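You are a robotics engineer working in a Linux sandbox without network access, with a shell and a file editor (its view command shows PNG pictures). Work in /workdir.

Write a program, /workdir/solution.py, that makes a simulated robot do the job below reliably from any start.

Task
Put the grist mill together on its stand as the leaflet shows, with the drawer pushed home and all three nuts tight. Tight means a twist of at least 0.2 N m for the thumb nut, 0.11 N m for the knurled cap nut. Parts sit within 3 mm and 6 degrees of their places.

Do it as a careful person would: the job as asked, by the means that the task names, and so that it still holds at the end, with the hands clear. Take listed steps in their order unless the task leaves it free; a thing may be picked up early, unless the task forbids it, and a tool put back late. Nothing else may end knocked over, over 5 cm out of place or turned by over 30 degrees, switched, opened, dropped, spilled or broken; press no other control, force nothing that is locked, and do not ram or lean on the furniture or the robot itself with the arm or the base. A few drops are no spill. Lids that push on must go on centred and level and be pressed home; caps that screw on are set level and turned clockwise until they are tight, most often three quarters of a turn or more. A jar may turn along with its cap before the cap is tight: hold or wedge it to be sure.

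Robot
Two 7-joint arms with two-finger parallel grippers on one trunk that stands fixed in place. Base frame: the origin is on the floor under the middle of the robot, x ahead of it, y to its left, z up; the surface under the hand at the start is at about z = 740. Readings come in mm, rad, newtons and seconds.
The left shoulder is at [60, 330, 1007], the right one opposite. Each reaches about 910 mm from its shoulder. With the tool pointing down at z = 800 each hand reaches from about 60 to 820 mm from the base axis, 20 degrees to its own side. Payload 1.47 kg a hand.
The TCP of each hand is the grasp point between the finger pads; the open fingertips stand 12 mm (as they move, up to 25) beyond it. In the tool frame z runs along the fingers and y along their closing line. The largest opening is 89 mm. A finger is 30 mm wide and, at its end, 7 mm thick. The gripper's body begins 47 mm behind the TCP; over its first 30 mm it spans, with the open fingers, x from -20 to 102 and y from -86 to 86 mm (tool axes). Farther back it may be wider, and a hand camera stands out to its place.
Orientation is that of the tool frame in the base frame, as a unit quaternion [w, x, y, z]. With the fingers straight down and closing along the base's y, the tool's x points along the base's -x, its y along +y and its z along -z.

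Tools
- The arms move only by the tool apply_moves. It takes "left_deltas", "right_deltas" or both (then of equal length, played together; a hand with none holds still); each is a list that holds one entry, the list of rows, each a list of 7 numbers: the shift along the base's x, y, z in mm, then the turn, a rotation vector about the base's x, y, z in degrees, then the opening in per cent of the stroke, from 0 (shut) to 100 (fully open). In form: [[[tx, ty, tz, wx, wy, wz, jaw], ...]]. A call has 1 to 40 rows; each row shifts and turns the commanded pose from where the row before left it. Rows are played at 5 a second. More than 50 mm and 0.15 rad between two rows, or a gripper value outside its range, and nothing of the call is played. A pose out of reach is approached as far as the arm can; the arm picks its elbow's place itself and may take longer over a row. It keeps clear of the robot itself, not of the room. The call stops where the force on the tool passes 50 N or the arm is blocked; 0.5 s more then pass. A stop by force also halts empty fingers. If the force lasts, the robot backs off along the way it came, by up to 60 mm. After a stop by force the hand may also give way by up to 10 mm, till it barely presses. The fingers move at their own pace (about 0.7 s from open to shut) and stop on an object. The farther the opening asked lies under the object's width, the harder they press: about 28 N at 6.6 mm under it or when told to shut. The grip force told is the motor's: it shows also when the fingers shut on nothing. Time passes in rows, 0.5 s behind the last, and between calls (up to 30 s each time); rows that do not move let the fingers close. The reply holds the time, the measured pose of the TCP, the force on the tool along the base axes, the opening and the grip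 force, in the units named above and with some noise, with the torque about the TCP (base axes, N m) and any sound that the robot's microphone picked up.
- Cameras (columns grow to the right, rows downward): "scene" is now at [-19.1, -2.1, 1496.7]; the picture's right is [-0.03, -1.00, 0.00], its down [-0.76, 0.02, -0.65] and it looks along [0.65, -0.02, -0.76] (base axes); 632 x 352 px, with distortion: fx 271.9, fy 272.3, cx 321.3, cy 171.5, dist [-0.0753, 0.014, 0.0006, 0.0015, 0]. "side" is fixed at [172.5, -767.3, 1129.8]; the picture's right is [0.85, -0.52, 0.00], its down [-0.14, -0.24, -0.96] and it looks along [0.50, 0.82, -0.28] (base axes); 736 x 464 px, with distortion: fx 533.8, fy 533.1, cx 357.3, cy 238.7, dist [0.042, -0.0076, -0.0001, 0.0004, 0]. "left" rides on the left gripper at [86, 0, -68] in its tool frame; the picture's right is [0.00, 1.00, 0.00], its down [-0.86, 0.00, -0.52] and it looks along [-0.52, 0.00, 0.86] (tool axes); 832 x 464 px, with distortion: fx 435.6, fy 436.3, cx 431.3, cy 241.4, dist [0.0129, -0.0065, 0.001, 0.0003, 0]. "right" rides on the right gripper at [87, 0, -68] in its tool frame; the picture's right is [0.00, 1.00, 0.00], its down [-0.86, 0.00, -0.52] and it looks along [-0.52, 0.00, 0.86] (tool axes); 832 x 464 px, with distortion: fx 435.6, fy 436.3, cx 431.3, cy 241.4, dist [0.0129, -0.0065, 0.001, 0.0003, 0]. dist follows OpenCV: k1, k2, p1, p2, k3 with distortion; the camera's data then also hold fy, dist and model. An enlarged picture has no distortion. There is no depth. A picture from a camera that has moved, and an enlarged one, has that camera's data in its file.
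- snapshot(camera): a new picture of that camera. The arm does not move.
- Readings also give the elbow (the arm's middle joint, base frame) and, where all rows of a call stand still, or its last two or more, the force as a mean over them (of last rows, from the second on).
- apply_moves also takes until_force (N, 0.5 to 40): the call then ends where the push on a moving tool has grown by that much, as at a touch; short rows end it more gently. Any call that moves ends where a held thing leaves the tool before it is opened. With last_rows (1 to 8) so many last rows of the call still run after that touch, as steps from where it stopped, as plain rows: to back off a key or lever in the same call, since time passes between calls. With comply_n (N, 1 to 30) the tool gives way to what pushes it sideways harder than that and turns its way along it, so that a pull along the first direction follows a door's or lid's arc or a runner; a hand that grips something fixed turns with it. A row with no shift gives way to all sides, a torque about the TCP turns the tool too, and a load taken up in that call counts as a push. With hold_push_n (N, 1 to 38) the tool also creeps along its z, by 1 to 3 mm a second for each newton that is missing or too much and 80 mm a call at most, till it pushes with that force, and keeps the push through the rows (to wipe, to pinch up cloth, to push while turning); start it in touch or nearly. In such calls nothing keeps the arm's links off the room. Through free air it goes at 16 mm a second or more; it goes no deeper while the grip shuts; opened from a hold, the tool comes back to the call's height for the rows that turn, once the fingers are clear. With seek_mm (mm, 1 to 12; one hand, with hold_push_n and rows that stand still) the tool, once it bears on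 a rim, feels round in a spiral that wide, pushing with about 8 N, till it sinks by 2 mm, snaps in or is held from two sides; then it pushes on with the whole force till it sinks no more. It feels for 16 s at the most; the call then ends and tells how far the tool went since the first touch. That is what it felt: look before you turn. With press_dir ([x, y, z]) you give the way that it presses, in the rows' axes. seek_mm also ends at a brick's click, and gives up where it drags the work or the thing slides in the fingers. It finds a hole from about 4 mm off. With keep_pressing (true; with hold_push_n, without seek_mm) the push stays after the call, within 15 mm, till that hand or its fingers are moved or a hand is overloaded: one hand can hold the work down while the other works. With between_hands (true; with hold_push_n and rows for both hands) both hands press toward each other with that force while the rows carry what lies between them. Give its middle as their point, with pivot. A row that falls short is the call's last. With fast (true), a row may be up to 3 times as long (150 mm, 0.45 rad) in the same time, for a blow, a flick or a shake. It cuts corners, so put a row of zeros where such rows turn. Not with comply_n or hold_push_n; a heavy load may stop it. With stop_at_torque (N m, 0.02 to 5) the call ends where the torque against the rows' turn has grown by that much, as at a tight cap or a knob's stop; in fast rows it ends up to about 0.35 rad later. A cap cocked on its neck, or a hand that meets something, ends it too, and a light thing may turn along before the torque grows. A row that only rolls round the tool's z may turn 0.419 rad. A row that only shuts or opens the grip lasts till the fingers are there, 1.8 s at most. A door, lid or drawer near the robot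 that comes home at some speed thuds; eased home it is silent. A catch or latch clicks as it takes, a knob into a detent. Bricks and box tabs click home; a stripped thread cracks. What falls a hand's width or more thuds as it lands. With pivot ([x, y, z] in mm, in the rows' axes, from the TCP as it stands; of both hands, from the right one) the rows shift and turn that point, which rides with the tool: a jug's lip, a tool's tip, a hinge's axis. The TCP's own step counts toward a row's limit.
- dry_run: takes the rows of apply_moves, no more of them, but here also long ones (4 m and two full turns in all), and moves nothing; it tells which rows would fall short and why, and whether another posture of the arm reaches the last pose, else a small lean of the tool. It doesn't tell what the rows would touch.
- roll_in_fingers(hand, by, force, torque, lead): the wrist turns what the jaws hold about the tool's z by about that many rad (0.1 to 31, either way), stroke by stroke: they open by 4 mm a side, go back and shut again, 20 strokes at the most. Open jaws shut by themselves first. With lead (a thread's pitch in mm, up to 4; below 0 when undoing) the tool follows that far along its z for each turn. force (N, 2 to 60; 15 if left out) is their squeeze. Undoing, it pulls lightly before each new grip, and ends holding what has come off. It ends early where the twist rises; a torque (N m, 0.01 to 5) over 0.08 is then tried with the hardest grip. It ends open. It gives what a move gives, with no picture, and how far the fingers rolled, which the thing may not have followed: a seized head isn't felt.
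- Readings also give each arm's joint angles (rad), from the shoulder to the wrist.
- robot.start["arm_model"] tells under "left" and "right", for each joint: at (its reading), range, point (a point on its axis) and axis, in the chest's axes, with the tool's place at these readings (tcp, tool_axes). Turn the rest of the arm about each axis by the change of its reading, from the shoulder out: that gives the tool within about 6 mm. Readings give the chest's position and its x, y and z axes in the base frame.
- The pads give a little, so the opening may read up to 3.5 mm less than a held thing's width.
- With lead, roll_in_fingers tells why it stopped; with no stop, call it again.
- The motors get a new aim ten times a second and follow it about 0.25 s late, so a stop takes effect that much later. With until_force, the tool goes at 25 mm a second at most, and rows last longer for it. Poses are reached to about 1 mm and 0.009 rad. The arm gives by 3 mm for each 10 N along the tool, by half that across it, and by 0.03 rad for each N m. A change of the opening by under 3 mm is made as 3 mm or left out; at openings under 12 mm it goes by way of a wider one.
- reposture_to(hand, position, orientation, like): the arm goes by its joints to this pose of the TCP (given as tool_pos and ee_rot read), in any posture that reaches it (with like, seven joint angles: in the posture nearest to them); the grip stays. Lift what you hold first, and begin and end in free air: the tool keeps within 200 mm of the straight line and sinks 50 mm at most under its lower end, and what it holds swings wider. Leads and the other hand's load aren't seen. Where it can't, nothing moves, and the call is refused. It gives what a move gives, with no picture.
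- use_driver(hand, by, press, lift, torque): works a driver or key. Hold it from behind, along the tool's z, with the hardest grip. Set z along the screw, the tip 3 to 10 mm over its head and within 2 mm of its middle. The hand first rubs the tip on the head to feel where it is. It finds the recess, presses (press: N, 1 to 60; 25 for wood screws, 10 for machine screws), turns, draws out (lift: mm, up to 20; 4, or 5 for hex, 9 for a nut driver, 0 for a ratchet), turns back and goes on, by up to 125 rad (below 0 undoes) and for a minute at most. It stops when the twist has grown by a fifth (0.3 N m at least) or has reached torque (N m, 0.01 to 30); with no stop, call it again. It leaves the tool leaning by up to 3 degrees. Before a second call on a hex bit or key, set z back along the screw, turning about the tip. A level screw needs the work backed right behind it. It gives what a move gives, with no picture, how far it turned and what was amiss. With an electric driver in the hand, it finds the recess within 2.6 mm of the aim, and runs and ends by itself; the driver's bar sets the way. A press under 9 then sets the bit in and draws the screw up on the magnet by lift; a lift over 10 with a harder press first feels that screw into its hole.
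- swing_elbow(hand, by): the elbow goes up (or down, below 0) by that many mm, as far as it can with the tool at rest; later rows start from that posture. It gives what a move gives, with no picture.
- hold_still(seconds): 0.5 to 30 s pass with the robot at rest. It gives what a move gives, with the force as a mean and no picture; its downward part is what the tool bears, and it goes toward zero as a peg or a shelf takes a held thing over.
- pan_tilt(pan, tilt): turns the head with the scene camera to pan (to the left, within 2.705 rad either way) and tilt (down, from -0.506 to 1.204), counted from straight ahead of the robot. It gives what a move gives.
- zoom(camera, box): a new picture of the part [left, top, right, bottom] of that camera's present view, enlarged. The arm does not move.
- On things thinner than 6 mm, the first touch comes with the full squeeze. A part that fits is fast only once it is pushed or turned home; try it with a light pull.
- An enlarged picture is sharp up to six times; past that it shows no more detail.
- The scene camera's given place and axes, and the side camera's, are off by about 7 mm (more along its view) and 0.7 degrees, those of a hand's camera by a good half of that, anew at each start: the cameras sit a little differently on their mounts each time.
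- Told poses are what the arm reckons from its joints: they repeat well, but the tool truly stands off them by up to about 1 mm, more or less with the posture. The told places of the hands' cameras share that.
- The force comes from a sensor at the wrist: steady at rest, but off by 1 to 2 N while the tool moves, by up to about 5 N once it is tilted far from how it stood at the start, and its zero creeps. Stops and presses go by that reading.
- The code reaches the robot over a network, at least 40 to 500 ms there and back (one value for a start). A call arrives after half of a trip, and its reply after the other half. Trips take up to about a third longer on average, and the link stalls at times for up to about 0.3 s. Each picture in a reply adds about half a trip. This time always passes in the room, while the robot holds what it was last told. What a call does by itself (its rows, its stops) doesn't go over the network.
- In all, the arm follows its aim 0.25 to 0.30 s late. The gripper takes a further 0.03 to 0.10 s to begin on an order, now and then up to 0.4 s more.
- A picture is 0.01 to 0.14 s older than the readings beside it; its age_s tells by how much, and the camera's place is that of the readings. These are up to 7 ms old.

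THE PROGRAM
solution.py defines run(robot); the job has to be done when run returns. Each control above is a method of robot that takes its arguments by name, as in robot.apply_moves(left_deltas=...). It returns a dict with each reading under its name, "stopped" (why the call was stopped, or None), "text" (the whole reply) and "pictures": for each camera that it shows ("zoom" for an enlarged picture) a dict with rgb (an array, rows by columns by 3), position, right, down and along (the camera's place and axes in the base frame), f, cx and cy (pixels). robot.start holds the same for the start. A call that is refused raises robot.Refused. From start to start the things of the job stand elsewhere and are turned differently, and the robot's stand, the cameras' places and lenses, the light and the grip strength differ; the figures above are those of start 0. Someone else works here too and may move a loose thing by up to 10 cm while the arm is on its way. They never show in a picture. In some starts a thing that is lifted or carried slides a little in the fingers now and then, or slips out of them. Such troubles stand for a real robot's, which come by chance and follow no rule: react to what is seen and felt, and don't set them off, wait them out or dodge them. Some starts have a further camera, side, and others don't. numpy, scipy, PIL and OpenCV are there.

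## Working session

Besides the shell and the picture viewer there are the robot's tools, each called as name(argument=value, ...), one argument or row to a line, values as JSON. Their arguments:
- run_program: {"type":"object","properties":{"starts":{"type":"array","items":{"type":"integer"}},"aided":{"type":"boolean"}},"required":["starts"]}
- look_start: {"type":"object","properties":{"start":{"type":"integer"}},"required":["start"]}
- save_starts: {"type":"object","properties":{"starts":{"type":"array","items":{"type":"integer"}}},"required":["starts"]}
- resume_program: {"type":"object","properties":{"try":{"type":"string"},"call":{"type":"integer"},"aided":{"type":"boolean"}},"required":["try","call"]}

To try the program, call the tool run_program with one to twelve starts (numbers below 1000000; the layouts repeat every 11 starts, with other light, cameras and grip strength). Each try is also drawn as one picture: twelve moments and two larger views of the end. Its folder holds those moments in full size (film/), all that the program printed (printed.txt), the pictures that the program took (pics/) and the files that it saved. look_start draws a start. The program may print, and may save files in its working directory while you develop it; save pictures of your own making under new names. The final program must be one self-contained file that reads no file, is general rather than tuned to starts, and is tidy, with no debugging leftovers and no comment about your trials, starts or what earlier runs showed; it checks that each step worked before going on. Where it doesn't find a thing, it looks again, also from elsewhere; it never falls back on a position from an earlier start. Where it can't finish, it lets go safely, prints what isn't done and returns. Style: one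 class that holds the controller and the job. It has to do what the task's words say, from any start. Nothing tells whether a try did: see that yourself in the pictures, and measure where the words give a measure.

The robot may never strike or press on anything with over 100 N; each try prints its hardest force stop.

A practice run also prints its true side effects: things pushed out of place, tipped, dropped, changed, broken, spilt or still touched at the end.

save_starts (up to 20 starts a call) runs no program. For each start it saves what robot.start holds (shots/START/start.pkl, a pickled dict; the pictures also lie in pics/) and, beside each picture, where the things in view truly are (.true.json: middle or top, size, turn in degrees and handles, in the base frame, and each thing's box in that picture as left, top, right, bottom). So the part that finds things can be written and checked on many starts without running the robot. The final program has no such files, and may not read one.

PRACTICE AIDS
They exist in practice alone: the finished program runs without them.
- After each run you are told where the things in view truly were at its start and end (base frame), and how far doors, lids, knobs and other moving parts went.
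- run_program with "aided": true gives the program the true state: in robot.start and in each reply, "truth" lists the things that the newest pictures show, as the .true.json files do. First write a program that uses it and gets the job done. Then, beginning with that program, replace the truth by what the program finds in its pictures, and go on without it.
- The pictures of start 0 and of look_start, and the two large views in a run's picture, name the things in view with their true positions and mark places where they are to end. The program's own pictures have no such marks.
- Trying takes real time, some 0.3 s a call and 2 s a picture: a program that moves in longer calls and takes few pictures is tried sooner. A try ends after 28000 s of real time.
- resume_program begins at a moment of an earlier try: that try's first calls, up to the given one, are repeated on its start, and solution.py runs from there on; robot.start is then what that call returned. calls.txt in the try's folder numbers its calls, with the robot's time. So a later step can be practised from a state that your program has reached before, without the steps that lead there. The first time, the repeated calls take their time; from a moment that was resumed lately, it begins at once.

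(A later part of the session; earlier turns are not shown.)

```bash
cd /workdir; grep -vE "look|thumb nut'" runs/015_start0/printed.txt | cut -c1-230 | sed 's/ M\[/ M[/' | grep -vE "apply.*\[0. 0. 0. 0. 0. 0.\]"| head -90; grep -o "'knurled cap nut', [^)]*" runs/015_start0/printed.txt
```

```text
#442 t1148 repos r  -> [628.1 -95.8 966.3] w39.7 F[0.3, -0.9, 0.6] M[0.12, 0.06, 0.01] j7 2.48 
#443 t1150 apply r[  0.1   0.  -36.   -0.    0.    0. ] {'until_force': 5} -> [628.5 -96.1 929.7] w39.7 F[0.4, -1.1, 0.9] M[0.16, 0.06, 0.02] j7 2.48 
#444 t1210 roll_ r {'by': 14, 'force': 15, 'torque': 0.33, 'lead': 1.25} -> [628.2 -95.5 928.3] w40.6 F[0.4, -1.1, 0.5] M[0.15, 0.06, 0.0] j7 0.80 
     TEXT ['fingers rolled: 13.998', 'strokes: 6']
   AT [-0.83  0.38  2.09] rot[  1.45   0.48 157.85]
   TRUTH []
#447 t1214 apply r[ 0.3 -0.5  0.   0.1 -1.1 -0. ]  -> [628.9 -96.  928.1] w40.6 F[0.2, -1.0, 0.6] M[0.13, 0.04, 0.01] j7 0.81 
#448 t1253 roll_ r {'by': 14, 'force': 15, 'torque': 0.33, 'lead': 1.25} -> [628.7 -95.7 926.2] w41.3 F[0.1, -0.8, 0.5] M[0.1, 0.02, 0.0] j7 2.12 the twist at the wrist rose to the torque asked for
     TEXT ['fingers rolled: 7.819', 'strokes: 5']
   AT [ 0.24  0.21 -0.01] rot[-0.12  0.   77.82]
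   TRUTH []
#451 t1257 apply r[ 0.  0. 45.  0.  0.  0.]  -> [628.3 -95.4 970.3] w41.3 F[0.1, -0.8, 0.3] M[0.11, 0.02, 0.01] j7 2.13 
#453 t1261 repos r  -> [629.   35.1 966.5] w41.3 F[0.0, -0.9, 0.5] M[0.12, 0.01, 0.01] j7 2.40 
#454 t1264 apply r[  0.   0. -40.  -0.   0.  -0.] {'until_force': 5} -> [628.   35.9 925.6] w41.3 F[0.1, -1.0, 0.6] M[0.13, 0.01, 0.01] j7 2.40 
#455 t1309 roll_ r {'by': 14, 'force': 15, 'torque': 0.33, 'lead': 1.25} -> [628.9  37.3 925.2] w38.7 F[0.0, -1.0, 0.9] M[0.12, 0.0, 0.01] j7 -0.58 the twist at the wrist rose to the torque asked for
     TEXT ['fingers rolled: 4.067', 'strokes: 5']
   AT [ 0.43  1.2  -1.01] rot[   0.     -0.13 -106.83]
   TRUTH []
#458 t1313 apply r[ 0.  0. 45.  0.  0.  0.]  -> [628.7  37.2 969.5] w38.7 F[-0.1, -1.0, 0.5] M[0.12, -0.02, 0.01] j7 -0.60 
PLAN crank left lean 0 cost 0.4
#460 t1318 repos r  -> [ 399.8 -330.7 1090.1] w39.0 F[-0.4, -1.5, 0.9] M[0.18, 0.01, 0.08] j7 0.01 
#462 t1322 repos l  -> [358.9  95.6 826.5] w28.2 F[0.6, -0.1, 0.2] M[-0.01, 0.13, 0.02] j7 -1.11 
   seen 0.69 [-0.42 -0.38  0.  ] rot[-0.    0.    0.72]
#465 t1326 apply l[ -0.1  -0.4 -10.    0.    0.    0.7]  -> [359.8  95.8 816.1] w28.2 F[0.2, 0.1, 0.5] M[-0.04, 0.06, 0.02] j7 -1.09 
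#466 t1328 apply l[  0.   0. -50.   0.   0.   0.] {'until_force': 6} -> [359.4  95.6 766.6] w28.2 F[1.0, 0.0, 1.0] M[-0.01, 0.12, 0.03] j7 -1.09 
   gripped 0.61 [ 0.45 -0.37  0.  ] rot[ 0.  -0.  -0.1] in hand [-0.6 -0.3  0.3]
#470 t1336 apply l[ 0.  0. 60.  0.  0.  0.] {'until_force': 12} -> [359.   95.6 826.4] w14.1 F[0.2, -0.1, -0.7] M[-0.03, 0.06, 0.02] j7 -1.09 
#471 t1339 repos l  -> [ 520.7   37.6 1016.3] w14.1 F[0.4, -0.1, -0.7] M[-0.01, 0.07, 0.02] j7 0.03 
#472 t1341 repos l  -> [601.6 -14.5 975.9] w14.1 F[0.3, -0.2, -0.3] M[-0.01, 0.06, 0.02] j7 0.04 
   load still 0.71 [ 0.09  0.04 -0.03  0.06 -0.    0.  ] slid 0.74 [ 0.55  0.01 -0.68  0.01  0.1   0.04]
   stand 0.82 [ 0.07 -0.22  0.   -0.    0.    0.04] 40
#475 t1344 apply l[ 0.4 -0.7 -6.7 -0.  -0.1  0.1]  -> [601.7 -14.6 969.6] w14.1 F[0.7, -0.1, -0.4] M[0.0, 0.1, 0.03] j7 0.04 
#476 t1346 apply l[  0.   0. -30.   0.   0.   0.] {'until_force': 7} -> [601.9 -14.9 941.8] w14.1 F[-0.2, 0.4, 3.3] M[-0.05, 0.02, 0.03] j7 0.04 
   AT [ 0.07 -0.06 -0.76] rot[0.15 0.2  0.04]
#478 t1350 apply l[ 0.  0. 12.  0.  0.  0.] {'until_force': 8} -> [601.7 -14.6 952.2] w20.5 F[0.4, -0.2, 0.2] M[0.01, 0.08, 0.02] j7 0.04 
#480 t1353 apply l[ 0.  0. 18.  0.  0.  0.] {'until_force': 8} -> [602.  -14.8 970.3] w28.5 F[0.6, -0.1, -0.1] M[-0.01, 0.13, 0.02] j7 0.04 
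   after 0.52 [2.08 0.02 0.  ] rot[-0.    0.    0.32]
   TRUTH [('mill crank', [595.0, -12.0, 932.0], 150.0, 6, [908.0, 955.0])]
#484 t1360 repos l  -> [ 400.1  330.2 1089.5] w28.5 F[0.2, 0.1, 0.5] M[-0.02, 0.09, 0.04] j7 -0.00 
#486 t1365 repos r  -> [ 493.6 -225.3  828.4] w35.8 F[-0.2, -0.9, 1.0] M[0.11, -0.03, 0.01] j7 2.60 
   seen 0.78 [-0.35  0.07 -0.  ] rot[-0. -0.  0.]
#489 t1368 apply r[ -0.3  -0.2 -10.   -0.    0.    0. ]  -> [ 493.4 -226.   818. ] w35.8 F[-0.2, -0.7, 0.9] M[0.08, -0.04, 0.0] j7 2.60 
#490 t1372 apply r[  0.   0. -50.   0.   0.   0.] {'until_force': 6} -> [ 493.2 -225.8  767.7] w35.8 F[-0.2, -0.7, 0.9] M[0.08, -0.03, 0.0] j7 2.60 
   gripped 0.85 [-0.35  0.34 -0.  ] rot[0. 0. 0.] in hand [ 0.17  0.23 -0.56]
#494 t1379 apply r[ 0.  0. 60.  0.  0.  0.] {'until_force': 12} -> [ 493.1 -226.2  828.4] w22.1 F[-0.2, -0.8, 0.5] M[0.1, -0.03, 0.0] j7 2.59 
#495 t1383 repos r  -> [ 400.3 -329.9 1090. ] w22.1 F[-0.3, -1.3, 0.7] M[0.14, 0.03, 0.06] j7 0.00 
stance namespace(cost=np.float64(0.0), index=np.int64(0), joints=array([ 0.05,  0.6 ,  0.62,  2.63,  0.09, -1.51, -0.34]))
#497 t1389 repos l  -> [493.5  47.5 950.5] w60.5 F[0.2, 0.0, 0.3] M[0.09, 0.19, 0.0] j7 0.85 
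#500 t1395 apply l[ 60.4 -34.8  -6.1  -0.   -0.   -0. ] {'until_force': 5} -> [554.4  13.  944. ] w60.5 F[0.0, 0.3, 0.2] M[0.09, 0.18, -0.03] j7 0.87 
#505 t1405 repos r  -> [628.4 -29.9 977.4] w22.1 F[-0.3, -1.0, 0.7] M[0.13, -0.03, 0.0] j7 2.57 
   load still 0.85 [-0.08 -0.01  0.04 -0.05  0.2   0.  ] slid 0.89 [-1.08 -0.06  1.15  0.01  0.34 -0.  ]
   stand 0.84 [-0.06 -0.19 -0.   -0.   -0.   -0.01] 43
#508 t1409 apply r[ 0.1 -0.3 -7.5  0.2 -0.1  0. ]  -> [628.5 -30.1 970.8] w22.1 F[-0.2, -0.8, 0.9] M[0.09, -0.01, 0.0] j7 2.57 
#509 t1411 apply r[  0.   0. -18.   0.   0.   0.] {'until_force': 4} -> [628.8 -29.5 959.3] w22.1 F[-0.7, -0.9, 1.3] M[0.14, -0.11, 0.0] j7 2.57 stopped in row 6 (right hand): TOUCH
   AT [0.77 0.27 6.46] rot[ 0.11 -0.07 -0.12]
   TRUTH [('knurled cap nut', [628.0, -30.0, 939.0], -70.0, 0, [931.0, 947.0])]
#512 t1470 roll_ r {'by': 14, 'force': 15, 'torque': 0.2, 'lead': 1.0} -> [627.2 -30.5 957.1] w32.6 F[-0.3, -0.6, 1.0] M[0.07, -0.02, 0.0] j7 0.90 
     TEXT ['fingers rolled: 13.998', 'strokes: 6']
   AT [-0.91  0.59  4.26] rot[-0.83  0.13 97.83]
   TRUTH [('mill crank', [597.0, -11.0, 932.0], 147.0, 5, [909.0, 955.0])]
#515 t1474 apply r[ 1.2  0.4  0.  -0.2  0.5 -0. ]  -> [628.2 -29.4 957. ] w32.6 F[-0.6, -0.6, 1.3] M[0.06, -0.07, 0.0] j7 0.90 
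#516 t1524 roll_ r {'by': 14, 'force': 15, 'torque': 0.2, 'lead': 1.0} -> [627.6 -30.1 954.3] w32.6 F[-0.6, -0.7, 1.2] M[0.07, -0.06, 0.01] j7 2.25 
     TEXT ['fingers rolled: 13.998', 'strokes: 6']
   AT [-0.19  0.66  1.46] rot[-0.66 -0.44 15.6 ]
   TRUTH [('mill crank', [596.0, -11.0, 932.0], 147.0, 6, [909.0, 955.0])]
#519 t1528 apply r[ 0.8 -0.   0.1 -0.4  0.9  0. ]  -> [627.4 -30.  953.6] w32.6 F[-0.5, -0.6, 0.7] M[0.07, -0.05, 0.0] j7 2.25 
#520 t1591 roll_ r {'by': 14, 'force': 15, 'torque': 0.2, 'lead': 1.0} -> [628.5 -29.7 951.6] w33.3 F[-0.4, -0.5, 1.1] M[0.04, -0.03, 0.0] j7 1.35 
     TEXT ['fingers rolled: 10.961', 'strokes: 7']
   AT [-0.18  0.22 -1.23] rot[ 0.45  0.74 69.41]
   TRUTH [('mill crank', [597.0, -11.0, 934.0], 148.0, 1, [914.0, 954.0])]
#523 t1595 apply r[-0.1 -0.4  0.   0.5 -0.5  0. ]  -> [628.5 -29.9 951.7] w33.3 F[-0.4, -0.7, 1.1] M[0.07, -0.04, 0.01] j7 1.35 
#524 t1621 roll_ r {'by': 14, 'force': 15, 'torque': 0.2, 'lead': 1.0} -> [627.1 -30.1 949.9] w32.0 F[0.0, -0.6, 1.1] M[0.05, 0.01, 0.01] j7 0.62 the twist at the wrist rose to the torque asked for
     TEXT ['fingers rolled: 1.623', 'strokes: 4']
   AT [-0.92  1.1  -2.94] rot[  0.2    0.1  113.56]
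   TRUTH [('mill crank', [597.0, -11.0, 934.0], 148.0, 0, [915.0, 953.0])]
#529 t1629 apply l[-60.4  34.8   6.1   0.    0.    0. ]  -> [493.3  48.2 950.4] w60.5 F[-0.2, 0.1, 0.2] M[0.09, 0.18, 0.02] j7 0.85 
#530 t1633 repos l  -> [ 399.4  329.8 1089.8] w60.5 F[0.0, 0.2, 0.1] M[-0.04, 0.04, 0.04] j7 0.00 
   TRUTH [('mill crank', [597.0, -11.0, 934.0], 148.0, 0, [915.0, 953.0])]
#533 t1653 roll_ r {'by': 3.141592653589793, 'force': 15} -> [627.8 -30.3 949.7] w32.0 F[-0.2, -0.8, 1.2] M[0.09, -0.03, 0.01] j7 0.62 
     TEXT ['fingers rolled: 3.142', 'strokes: 3']
#534 t1654 apply r[ 0.  0. 60.  0.  0.  0.]  -> [ 628.   -30.5 1009.6] w32.0 F[-0.1, -0.6, 1.2] M[0.06, -0.01, 0.01] j7 0.62 
'knurled cap nut', [628.0, -30.0, 939.0], -70.0, 0, [931.0, 947.0]
'knurled cap nut', [628.0, -30.0, 937.0], -150.0, 0, [929.0, 944.0]
'knurled cap nut', [627.0, -30.0, 935.0], 129.0, 0, [927.0, 942.0]
'knurled cap nut', [627.0, -30.0, 933.0], -158.0, 1, [925.0, 941.0]
'knurled cap nut', [627.0, -30.0, 933.0], 70.0, 0, [925.0, 940.0]
'knurled cap nut', [629.0, -31.0, 933.0], -114.0, 0, [925.0, 940.0]
```

View /workdir/runs/015_start0/film.png

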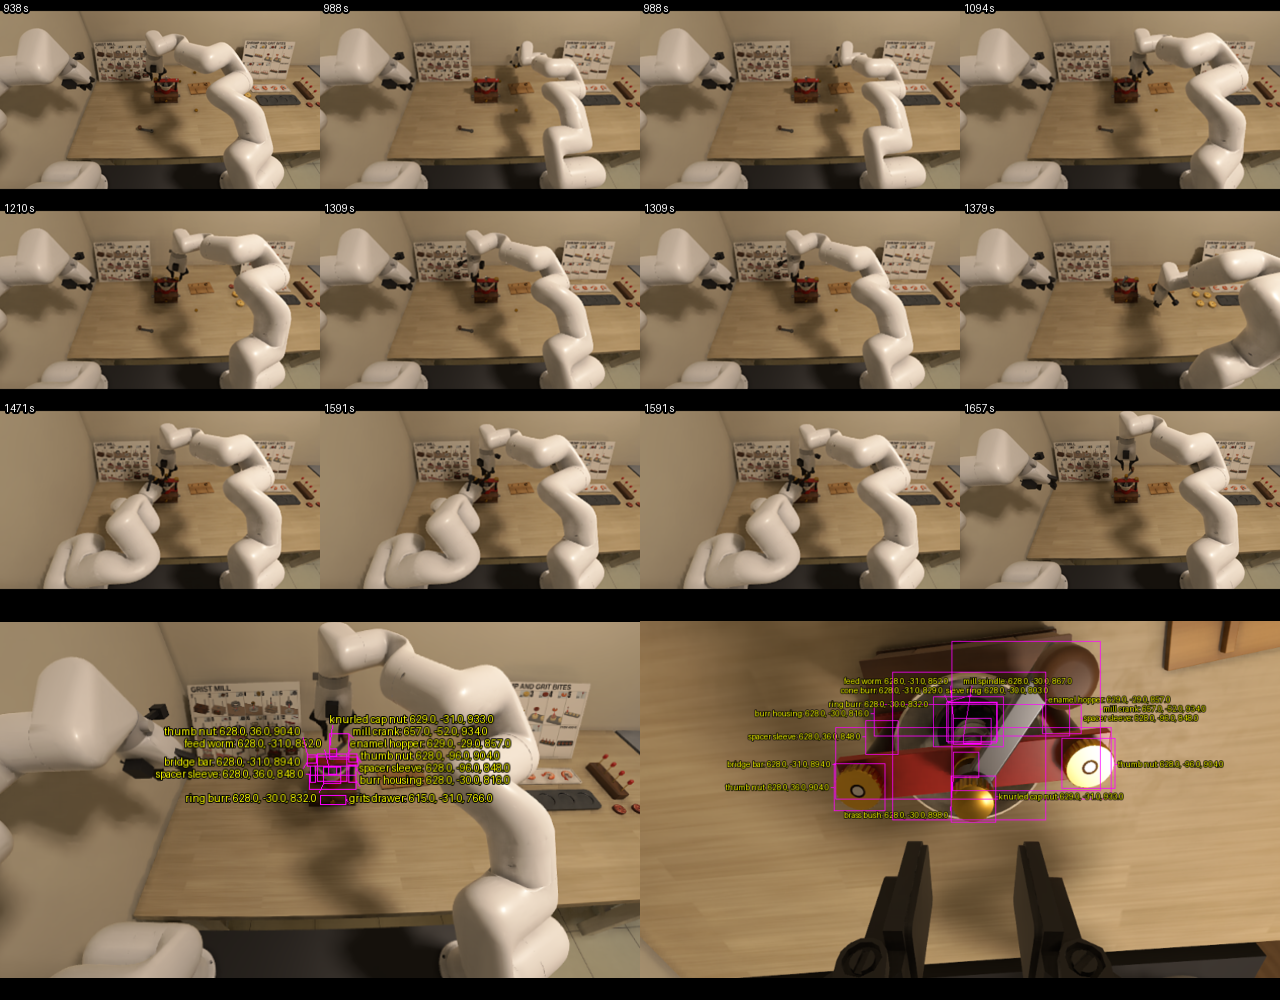

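```bash
cd /workdir; ls; ls src dev; wc -l src/*.py dev/*.py; cat dev/build.sh; cat src/a_geo.py
```

```text
dev
pics
runs
shots
solution.py
src
start0
v
dev:
base.py
base2.py
build.sh
cal0.pkl
exp1.py
exp2.py
exp3.py
exp4.py
exp5.py
exp6.py
geo.py
kin.py
lib.py
m1.py
m2.py
mont.py
ortho.py
state.py
state.sh
tools.py
vis.py
wrap.py

src:
a_geo.py
b_solids.py
c_models.py
d_vision.py
e_plan.py
g_mill.py
h_job.py
   120 src/a_geo.py
   102 src/b_solids.py
   138 src/c_models.py
   161 src/d_vision.py
   106 src/e_plan.py
   257 src/g_mill.py
   157 src/h_job.py
    61 dev/base.py
    33 dev/base2.py
    10 dev/exp1.py
   110 dev/exp2.py
     7 dev/exp3.py
    11 dev/exp4.py
     9 dev/exp5.py
    50 dev/exp6.py
   118 dev/geo.py
    25 dev/kin.py
    37 dev/lib.py
    21 dev/m1.py
    46 dev/m2.py
    17 dev/mont.py
    18 dev/ortho.py
     3 dev/state.py
    82 dev/tools.py
   182 dev/vis.py
    57 dev/wrap.py
  1938 total
#!/bin/bash
cd /workdir; cat src/[a-y]_*.py "$@" > ${OUT:-solution.py}
import functools
import itertools
import math
from types import SimpleNamespace as Record

import cv2
import numpy as np
from scipy.spatial.transform import Rotation

SIDES = {"left": 1, "right": -1}


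# ---------------------------------------------------------------- poses (4 x 4, mm, degrees)

def shift(x=0.0, y=0.0, z=0.0):
    pose = np.eye(4)
    pose[:3, 3] = x, y, z
    return pose


def spin(vector):
    pose = np.eye(4)
    pose[:3, :3] = cv2.Rodrigues(np.radians(np.array(vector, float)))[0]
    return pose


def turn(yaw):
    return spin([0, 0, yaw])


def upright(x, y, z, yaw=0.0):
    return shift(x, y, z) @ turn(yaw)


def inverse(pose):
    return np.linalg.inv(pose)


def carry(pose, points):
    return np.asarray(points, float) @ pose[:3, :3].T + pose[:3, 3]


def yaw_of(pose):
    return math.degrees(math.atan2(pose[1, 0], pose[0, 0]))


def wrap(angle, period=360.0):
    return (angle + period / 2) % period - period / 2


def rotation_between(a, b):
    return Rotation.from_matrix(b[:3, :3] @ a[:3, :3].T).as_rotvec(degrees=True)


def hand_down(yaw=0.0, lean=0.0):
    """Fingers down, the camera looking along yaw; a positive lean lowers the camera."""
    return turn(yaw) @ spin([0, 180 - lean, 0])


# ---------------------------------------------------------------- arm kinematics

def arm_from(model, start):
    chest = np.array(start["chest axes"], float).T
    origin = np.array(start["chest position"], float)
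    axes = np.array(model["axis"]) @ chest.T
    tool = shift(*(chest @ model["tcp"] + origin))
    tool[:3, :3] = Rotation.from_matrix(chest @ np.array(model["tool_axes"]).T).as_matrix()
    return Record(at=np.array(model["at"]), range=np.array(model["range"]), tool=tool,
                  points=np.array(model["point"]) @ chest.T + origin,
                  axes=axes / np.linalg.norm(axes, axis=1)[:, None])


def forward(arm, joints):
    """Tool poses, joint points and joint axes for rows of joint angles."""
    joints = np.atleast_2d(joints)
    frame = np.tile(np.eye(4), (len(joints), 1, 1))
    points, axes = [], []
    for angle, point, axis in zip((joints - arm.at).T, arm.points, arm.axes):
        points.append(frame[:, :3, :3] @ point + frame[:, :3, 3])
        axes.append(frame[:, :3, :3] @ axis)
        skew = np.cross(np.eye(3), axis)
        link = np.tile(np.eye(4), (len(joints), 1, 1))
        link[:, :3, :3] += np.sin(angle)[:, None, None] * skew + (1 - np.cos(angle))[:, None, None] * (skew @ skew)
        link[:, :3, 3] = point - link[:, :3, :3] @ point
        frame = frame @ link
    return frame @ arm.tool, np.stack(points, 1), np.stack(axes, 1)


def solve(arm, poses, seeds, rounds=30):
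    """Joint angles near the seeds for each pose, and whether they reach it. The wrist roll is left unbounded."""
    joints = np.array(seeds, float)
    for _ in range(rounds):
        tools, points, axes = forward(arm, joints)
        twist = Rotation.from_matrix(poses[:, :3, :3] @ tools[:, :3, :3].transpose(0, 2, 1)).as_rotvec()
        error = np.hstack([(poses[:, :3, 3] - tools[:, :3, 3]) / 300, twist])
        reached = np.abs(error).max(1) < 1e-3
        if reached.all():
            break
        jacobian = np.concatenate([np.cross(axes, tools[:, None, :3, 3] - points) / 300, axes], 2)
        gram = jacobian.transpose(0, 2, 1) @ jacobian + 1e-3 * np.eye(6)
        step = (jacobian @ np.linalg.solve(gram, error[..., None]))[..., 0]
        joints += step * np.minimum(1, 0.4 / (np.abs(step).max(1, keepdims=True) + 1e-9))
        joints[:, :6] = np.clip(joints[:, :6], arm.range[:6, 0] + 0.1, arm.range[:6, 1] - 0.1)
    return joints, reached


def postures(arm, poses, swivel=0.0):
    """Elbow-up joint angles for each pose, and whether they reach it."""
    poses = np.asarray(poses).reshape(-1, 4, 4)
    wrists = poses[:, :3, 3] - 200 * poses[:, :3, 2] - arm.points[0]
    rest = forward(arm, [0, 0, 0, 2, 0, 1.2, 0])[1][0, 4] - arm.points[0]
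    bearing = np.arctan2(wrists[:, 1], wrists[:, 0]) - math.atan2(rest[1], rest[0])
    seeds = np.tile([0, 0.1, swivel, 2, 0, 1.0, 0], (len(poses), 1))
    seeds[:, 0] = np.radians(wrap(np.degrees(bearing))) * arm.axes[0, 2] - swivel * np.sign(arm.axes[0, 2] * arm.axes[2, 2])
    tools, _, axes = forward(arm, seeds)
    across = np.cross(tools[:, :3, 1], poses[:, :3, 1])
    seeds[:, 6] = np.arctan2((across * axes[:, 6]).sum(1), (tools[:, :3, 1] * poses[:, :3, 1]).sum(1))
    joints, reached = solve(arm, poses, seeds)
    joints[:, 6] = wrap(joints[:, 6], 2 * math.pi)
    return joints, reached
```

```bash
cd /workdir; cat src/b_solids.py src/c_models.py
```

```text
# ---------------------------------------------------------------- solids and outlines

def block(x0, x1, y0, y1, z0, z1):
    return Record(pose=shift((x0 + x1) / 2, (y0 + y1) / 2, (z0 + z1) / 2), radii=None,
                  half=np.abs([x1 - x0, y1 - y0, z1 - z0]) / 2)


def tube(z0, z1, outer, inner=0.0, x=0.0, y=0.0):
    """An upright tube; outer and inner are radii, or pairs of radii (foot, top)."""
    radii = np.array([np.broadcast_to(outer, 2), np.broadcast_to(inner, 2)], float)
    return Record(pose=shift(x, y, (z0 + z1) / 2), radii=radii,
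                  half=np.array([radii.max(), radii.max(), (z1 - z0) / 2]))


def moved(pose, solids):
    return [Record(pose=pose @ s.pose, radii=s.radii, half=s.half) for s in solids]


def distance(solids, points):
    """Signed distance from each point to the nearest solid."""
    nearest = np.full(points.shape[:-1], 1e3)
    for solid in solids:
        x, y, z = np.moveaxis((points - solid.pose[:3, 3]) @ solid.pose[:3, :3], -1, 0)
        if solid.radii is None:
            excess = [np.abs(x) - solid.half[0], np.abs(y) - solid.half[1]]
        else:
            radius, share = np.hypot(x, y), np.clip(z / solid.half[2] / 2 + 0.5, 0, 1)
            outer, inner = (low + (high - low) * share for low, high in solid.radii)
            excess = [np.maximum(radius - outer, np.where(inner > 0, inner - radius, -1e3))]
        nearest = np.minimum(nearest, np.maximum.reduce(excess + [np.abs(z) - solid.half[2]]))
    return nearest


def skin(solids, spacing):
    """Points all over the solids' surfaces."""
    points = []
    for solid in solids:
        ticks = [np.linspace(-half, half, math.ceil(2 * half / spacing) + 1) for half in solid.half]
        if solid.radii is None:
            grid = np.stack(np.meshgrid(*ticks), -1).reshape(-1, 3)
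            local = grid[(np.abs(grid) > solid.half - 1e-6).any(1)]
        else:
            local = np.vstack([circle(radius, z, count=max(12, 3 * len(ticks[0])))[:, :3]
                               for radius, z in zip(np.linspace(*solid.radii[0], len(ticks[2])), ticks[2])])
        points.append(carry(solid.pose, local))
    return np.vstack(points)


def extent(kind, pose):
    """The middle of a model and its radius about that."""
    points = carry(pose, skin(kind.solids, 12))
    middle = (points.max(0) + points.min(0)) / 2
    return middle, np.linalg.norm(points - middle, axis=1).max()


def circle(radius, z, x=0.0, y=0.0, count=36, arc=(0, 360)):
    """Edge samples, each a point and its tangent."""
    angle = np.radians(arc[0] + (np.arange(count) + 0.5) * (arc[1] - arc[0]) / count)
    cos, sin, zero = np.cos(angle), np.sin(angle), 0 * angle
    return np.stack([x + radius * cos, y + radius * sin, z + zero, -sin, cos, zero], 1)


def lines(corners, count=12, closed=False):
    corners = np.array(corners, float)
    ends = np.roll(corners, -1, 0) if closed else corners[1:]
    share = np.linspace(0.1, 0.9, count)[:, None]
    return np.vstack([np.hstack([a + share * (b - a), np.tile((b - a) / np.linalg.norm(b - a), (count, 1))])
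                      for a, b in zip(corners, ends)])


def oblong(x0, x1, y0, y1, z, count=16):
    return lines([(x0, y0, z), (x1, y0, z), (x1, y1, z), (x0, y1, z)], count, True)


def hexagon(flats, z, phase=0.0):
    angle = np.radians(phase + 60 * np.arange(6))
    radius = flats / math.sqrt(3)
    return np.stack([radius * np.cos(angle), radius * np.sin(angle), z + 0 * angle], 1)


def hex_prism(flats, z0, z1):
    return np.vstack([lines(ends, 10) for ends in zip(hexagon(flats, z0), hexagon(flats, z1))]
                     + [lines(hexagon(flats, z1), 3, True)])


def shape(solids, edges, rods=(), **traits):
    """A model: solids to hide and to touch, edge samples, and rods (radius, z0, z1, x, y) that show silhouettes."""
    return Record(solids=list(solids), edges=np.vstack(edges), rods=[(*rod, 0, 0)[:5] for rod in rods], **traits)


def outline(model, eye):
    """The model's edge samples and the silhouettes of its rods, for an eye given in the model's frame."""
    samples = [model.edges]
    for radius, z0, z1, x, y in model.rods:
        bearing = math.atan2(eye[1] - y, eye[0] - x)
        spread = math.acos(radius / max(radius, math.hypot(eye[0] - x, eye[1] - y)))
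        for angle in (bearing - spread, bearing + spread) if spread else ():
            foot = x + radius * math.cos(angle), y + radius * math.sin(angle)
            samples.append(lines([(*foot, z0), (*foot, z1)], int(5 + (z1 - z0) / 5)))
    return np.vstack(samples)


# ---------------------------------------------------------------- the parts, each with its origin under its axis

def grips(width, floor, height, yaws=(0,), places=((0, 0),)):
    """Ways to pinch a part: the fingertips stay above floor and bear on it at about the given height."""
    return [Record(width=width, floor=floor, point=(x, y, height), yaw=yaw) for x, y in places for yaw in yaws]


BOTH = (1, -1)
STUD = 66.0
HEX_YAWS = (0, 15, 30, 45)
ALL_YAWS = range(0, 180, 15)

STAND = shape(
    [block(-54, 54, -82, 82, -8, 0), block(-68, 54, -81, 81, -58, -52), tube(0, 8, 12, 8.2)]
    + [block(-52, 52, s * 43.4, s * 79.5, -52, -8) for s in BOTH] + [tube(0, 112, 4, 0, 0, s * STUD) for s in BOTH],
    [oblong(-54, 54, -82, 82, 0, 24), circle(11.4, 8), circle(9.1, 8)]
    + [circle(5.35, 0, 19.5 * x, 19.5 * y, 14) for x, y in ((1, 0), (-1, 0), (0, 1), (0, -1))]
    + [circle(2.9, 113, 0, s * STUD, 10) for s in BOTH],
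    [(3.95, 3, 99, 0, s * STUD) for s in BOTH], colour="brown", period=360)

DRAWER = shape(
    [block(-47.5, 47.5, s * 39.3, s * 42.2, 0, 39.6) for s in BOTH]
    + [block(s * 44.5, s * 47.5, -42, 42, 0, 39.6) for s in BOTH] + [block(-47, 47, -42, 42, 0, 3)]
    + moved(shift(-47.5, 0, 22) @ spin([0, -90, 0]), [tube(0, 19.5, 8.9)]),
    [oblong(-47.5, 47.5, -42.2, 42.2, 39.6), oblong(-44.3, 44.5, -39.3, 39.3, 39.6), oblong(-47.5, 47.5, -42.2, 42.2, 0),
     lines([(-56.6, 8.9, 22), (-65, 8.9, 22), (-65, -8.9, 22), (-56.6, -8.9, 22)], 6)],
    colour="brown", period=360, grips=grips(3, 20, 30, (0, 180), [(-25, 40.7), (-25, -40.7)]))

SIEVE = shape(
    [tube(0, 10.5, 28, 25.5), tube(0, 2.6, 28, 12.65)],
    [circle(28, 10.5), circle(25.5, 10.5), circle(12.65, 2.6), circle(12.65, 0), circle(28, 0)], [(28, 0, 10.5)],
    colour="grey", period=0, grips=grips(56, 1.3, 6))

BUSH = shape(
    [tube(8, 15.3, 10.95, 6.2), tube(0, 8, 7.85, 6.2), tube(14.8, 16, 10.35, (6.2, 7.3))],
    [circle(10.95, 15.3), circle(7.3, 16), circle(6.1, 14.8), circle(10.95, 8), circle(7.85, 0.5)],
    [(10.95, 8, 15), (7.85, 1, 8)], colour="brass", period=0, grips=grips(21.9, 9.3, 12.3))

SPINDLE = shape(
    [tube(0, 15, 6), tube(15, 19, 10), tube(19, 67, 7.2), tube(67, 117, 6), tube(117, 126.4, 4.1), tube(126.4, 136, 3)],
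    [circle(10, 19), circle(10, 15), circle(5.7, 116.6, count=18), circle(2, 136, count=8),
     hex_prism(14, 19, 67), hex_prism(8, 117, 126.4)], [(6, 1, 15), (6, 67, 116), (3, 127, 135)],
    colour="grey", period=60, grips=grips(12, 70, 88, HEX_YAWS))

CONE = shape(
    [tube(0, 7, 18.6, 7), tube(7, 22, (18.6, 11.8), 7)],
    [lines(hexagon(14.45, 22), 10, True), circle(11.8, 22), circle(18.8, 6), circle(18.8, 0)], [(18.9, 0, 6)],
    colour="grey", period=60, grips=grips(37.6, 1.0, 4, HEX_YAWS))

WORM = shape(
    [tube(0, 24, 10.5, 7), tube(1, 16, 13.5, 7)],
    [lines(hexagon(14.45, 23.8), 10, True), circle(10.5, 23.8), circle(13.9, 16.5)],
    colour="grey", period=60, grips=grips(27.8, 2, 12, HEX_YAWS))

HOUSING = shape(
    [tube(0, 35.9, 33.3, 28.7), tube(19, 23, 33, 22.9)] + [block(s * 31, s * 79.6, -12, 12, 0, 7) for s in BOTH],
    [circle(radius, 35.9, count=22, arc=(start + 13, start + 167)) for radius in (33.3, 28.7) for start in (90, 270)]
    + [circle(22.9, 23), circle(33.3, 0)] + [circle(4.2, 7, s * STUD, 0, 16) for s in BOTH]
    + [lines([(s * 33, 12, z), (s * 79.6, 12, z), (s * 79.6, -12, z), (s * 33, -12, z)]) for s in BOTH for z in (0, 7)],
    [(33.3, 8, 26)], colour="red", period=180, grips=grips(66.6, 9, 20, ALL_YAWS))

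RING = shape(
    [tube(0, 22, 28.45, (19, 24.9))] + [block(-5.4, 5.4, s * 27, s * 33, 5.9, 12.2) for s in BOTH],
    [circle(28.45, 22), circle(24.9, 22), circle(28.45, 0)]
    + [lines([(-5.4, s * 28, z), (-5.4, s * 33, z), (5.4, s * 33, z), (5.4, s * 28, z)], 6)
       for s in BOTH for z in (5.9, 12.2)],
    [(28.45, 0, 22)], colour="grey", period=180, grips=grips(56.9, 13.3, 17.5, ALL_YAWS))

HOPPER = shape(
    [tube(0, 10, 32, 29.15), tube(10, 36, (32, 49), (29.15, 47.4)), tube(36, 47, 49, 47.4)],
    [circle(49, 47, count=48), circle(47.4, 47, count=48), circle(32, 0), circle(29.15, 0), circle(49, 36)],
    [(49, 36, 47), (32, 0, 10)], colour="cream", period=0, grips=grips(4, 38, 42.5, (0, 180), [(0, 47)]))

SLEEVE = shape(
    [tube(0, 83.6, 8, 4.5)], [circle(8, 83.1, count=24), circle(4.5, 82.6, count=24), circle(8, 0, count=24)],
    [(8, 0, 83)], colour="black", period=0, grips=grips(16, 62, 73))

BAR = shape(
    [block(-80, 80, -14, 14, 0, 7.7)],
    [oblong(-79.9, 79.9, -13.9, 13.9, z) for z in (0, 7.7)] + [circle(8.4, 7.7, count=24)]
    + [circle(4.5, 7.7, s * STUD, 0, 16) for s in BOTH],
    colour="red", period=180, grips=grips(28, 0.5, 4))

NUT = shape(
    [tube(4, 13, 13, 4.1), tube(0, 4, 9.9, 4.1)],
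    [circle(12.8, 13), circle(4.1, 13, count=24), circle(13.3, 3.9), circle(9.9, 0)], [(13.35, 4, 12), (9.9, 0, 4)],
    colour="brass", period=0, grips=grips(26.6, 3, 8))

CRANK = shape(
    [tube(0, 9, 11, 4), block(8, 76.6, -7, 7, 1.5, 7), tube(7, 23, (7, 10), 0, 70), tube(23, 37, 11.3, 0, 70)],
    [circle(11, 9), circle(11, 0), lines(hexagon(8.3, 9, 30), 6, True), circle(11.35, 32.1, 70)]
    + [lines([(9, 7, z), (76.6, 7, z), (76.6, -7, z), (9, -7, z)], 14) for z in (1.5, 7)],
    [(11, 0, 9), (11.35, 23, 32, 70, 0)], colour="grey", period=360, grips=grips(14, 1.0, 4.2, (0, 180), [(31, 0)]))

CAP = shape(
    [tube(3.6, 13.7, 10.6), tube(0, 3.6, 7.85)],
    [circle(10.4, 13.7), circle(11, 3.6), circle(7.85, 0)], [(11, 3.6, 12.7), (7.85, 0, 3.6)],
    colour="brass", period=0, grips=grips(22, 3, 8))

TABLE = 740.0
STAND_HEIGHT = 58.0

# The room as it lies round the stand: the side wall, the leaning leaflet and the next bench's things.
WALL = 560.0
FURNITURE = ([block(135 + 12 * step, 330, 95, WALL, -58, -28 + 30 * step) for step in range(7)]
             + [block(-170, 150, -900, -487, -58, 0), block(150, 400, -900, -590, -58, 170),
                block(400, 450, -900, WALL, -58, 190)])
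DRAWER_LANE = block(-188, -54, -68, 68, -58, 0)
RACK = [block(-90, 90, -28, 83, 0, 8), tube(8, 23, 14, 0, 50, 56)] + [block(x - 3, x + 3, -19, 19, 8, 16) for x in (-40, 40)]


def step(name, kind, seat, free, snug, short=(0, 0, 0)):
    """A part's seat on the stand, how far above it the part comes free and begins to fit snugly,
    and how far short of it the hand lets go."""
    return Record(name=name, kind=kind, seat=seat, free=free, snug=snug, short=shift(*short))


LEAFLET = [
    step("drawer", DRAWER, upright(-4, 0, -52), 0, 0, (-48, 0, 0)),
    step("sieve ring", SIEVE, upright(0, 0, 0), 8, 8),
    step("lower bush", BUSH, upright(0, 0, 0), 11, 8, (0, 0, 2.5)),
    step("spindle", SPINDLE, upright(0, 0, 1), 15, 15),
    step("cone burr", CONE, upright(0, 0, 20), 117, 48),
    step("feed worm", WORM, upright(0, 0, 42), 95, 26),
    step("burr housing", HOUSING, upright(0, 0, 0, 90), 137, 113),
    step("ring burr", RING, upright(0, 0, 23, 90), 113, 12),
    step("hopper", HOPPER, upright(0, 0, 36), 101, 10),
    step("left sleeve", SLEEVE, upright(0, STUD, 8), 105, 105, (0, 0, 16)),
    step("right sleeve", SLEEVE, upright(0, -STUD, 8), 105, 105, (0, 0, 16)),
    step("bridge bar", BAR, upright(0, 0, 92, 90), 45, 21),
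    step("left thumb nut", NUT, upright(0, STUD, 100), 13, 13),
    step("right thumb nut", NUT, upright(0, -STUD, 100), 13, 13),
    step("upper bush", BUSH, upright(0, 0, 92), 45, 26),
    step("crank", CRANK, upright(0, 0, 118, -30), 19, 9.5),
    step("cap nut", CAP, upright(0, 0, 127), 10, 10),
]
```

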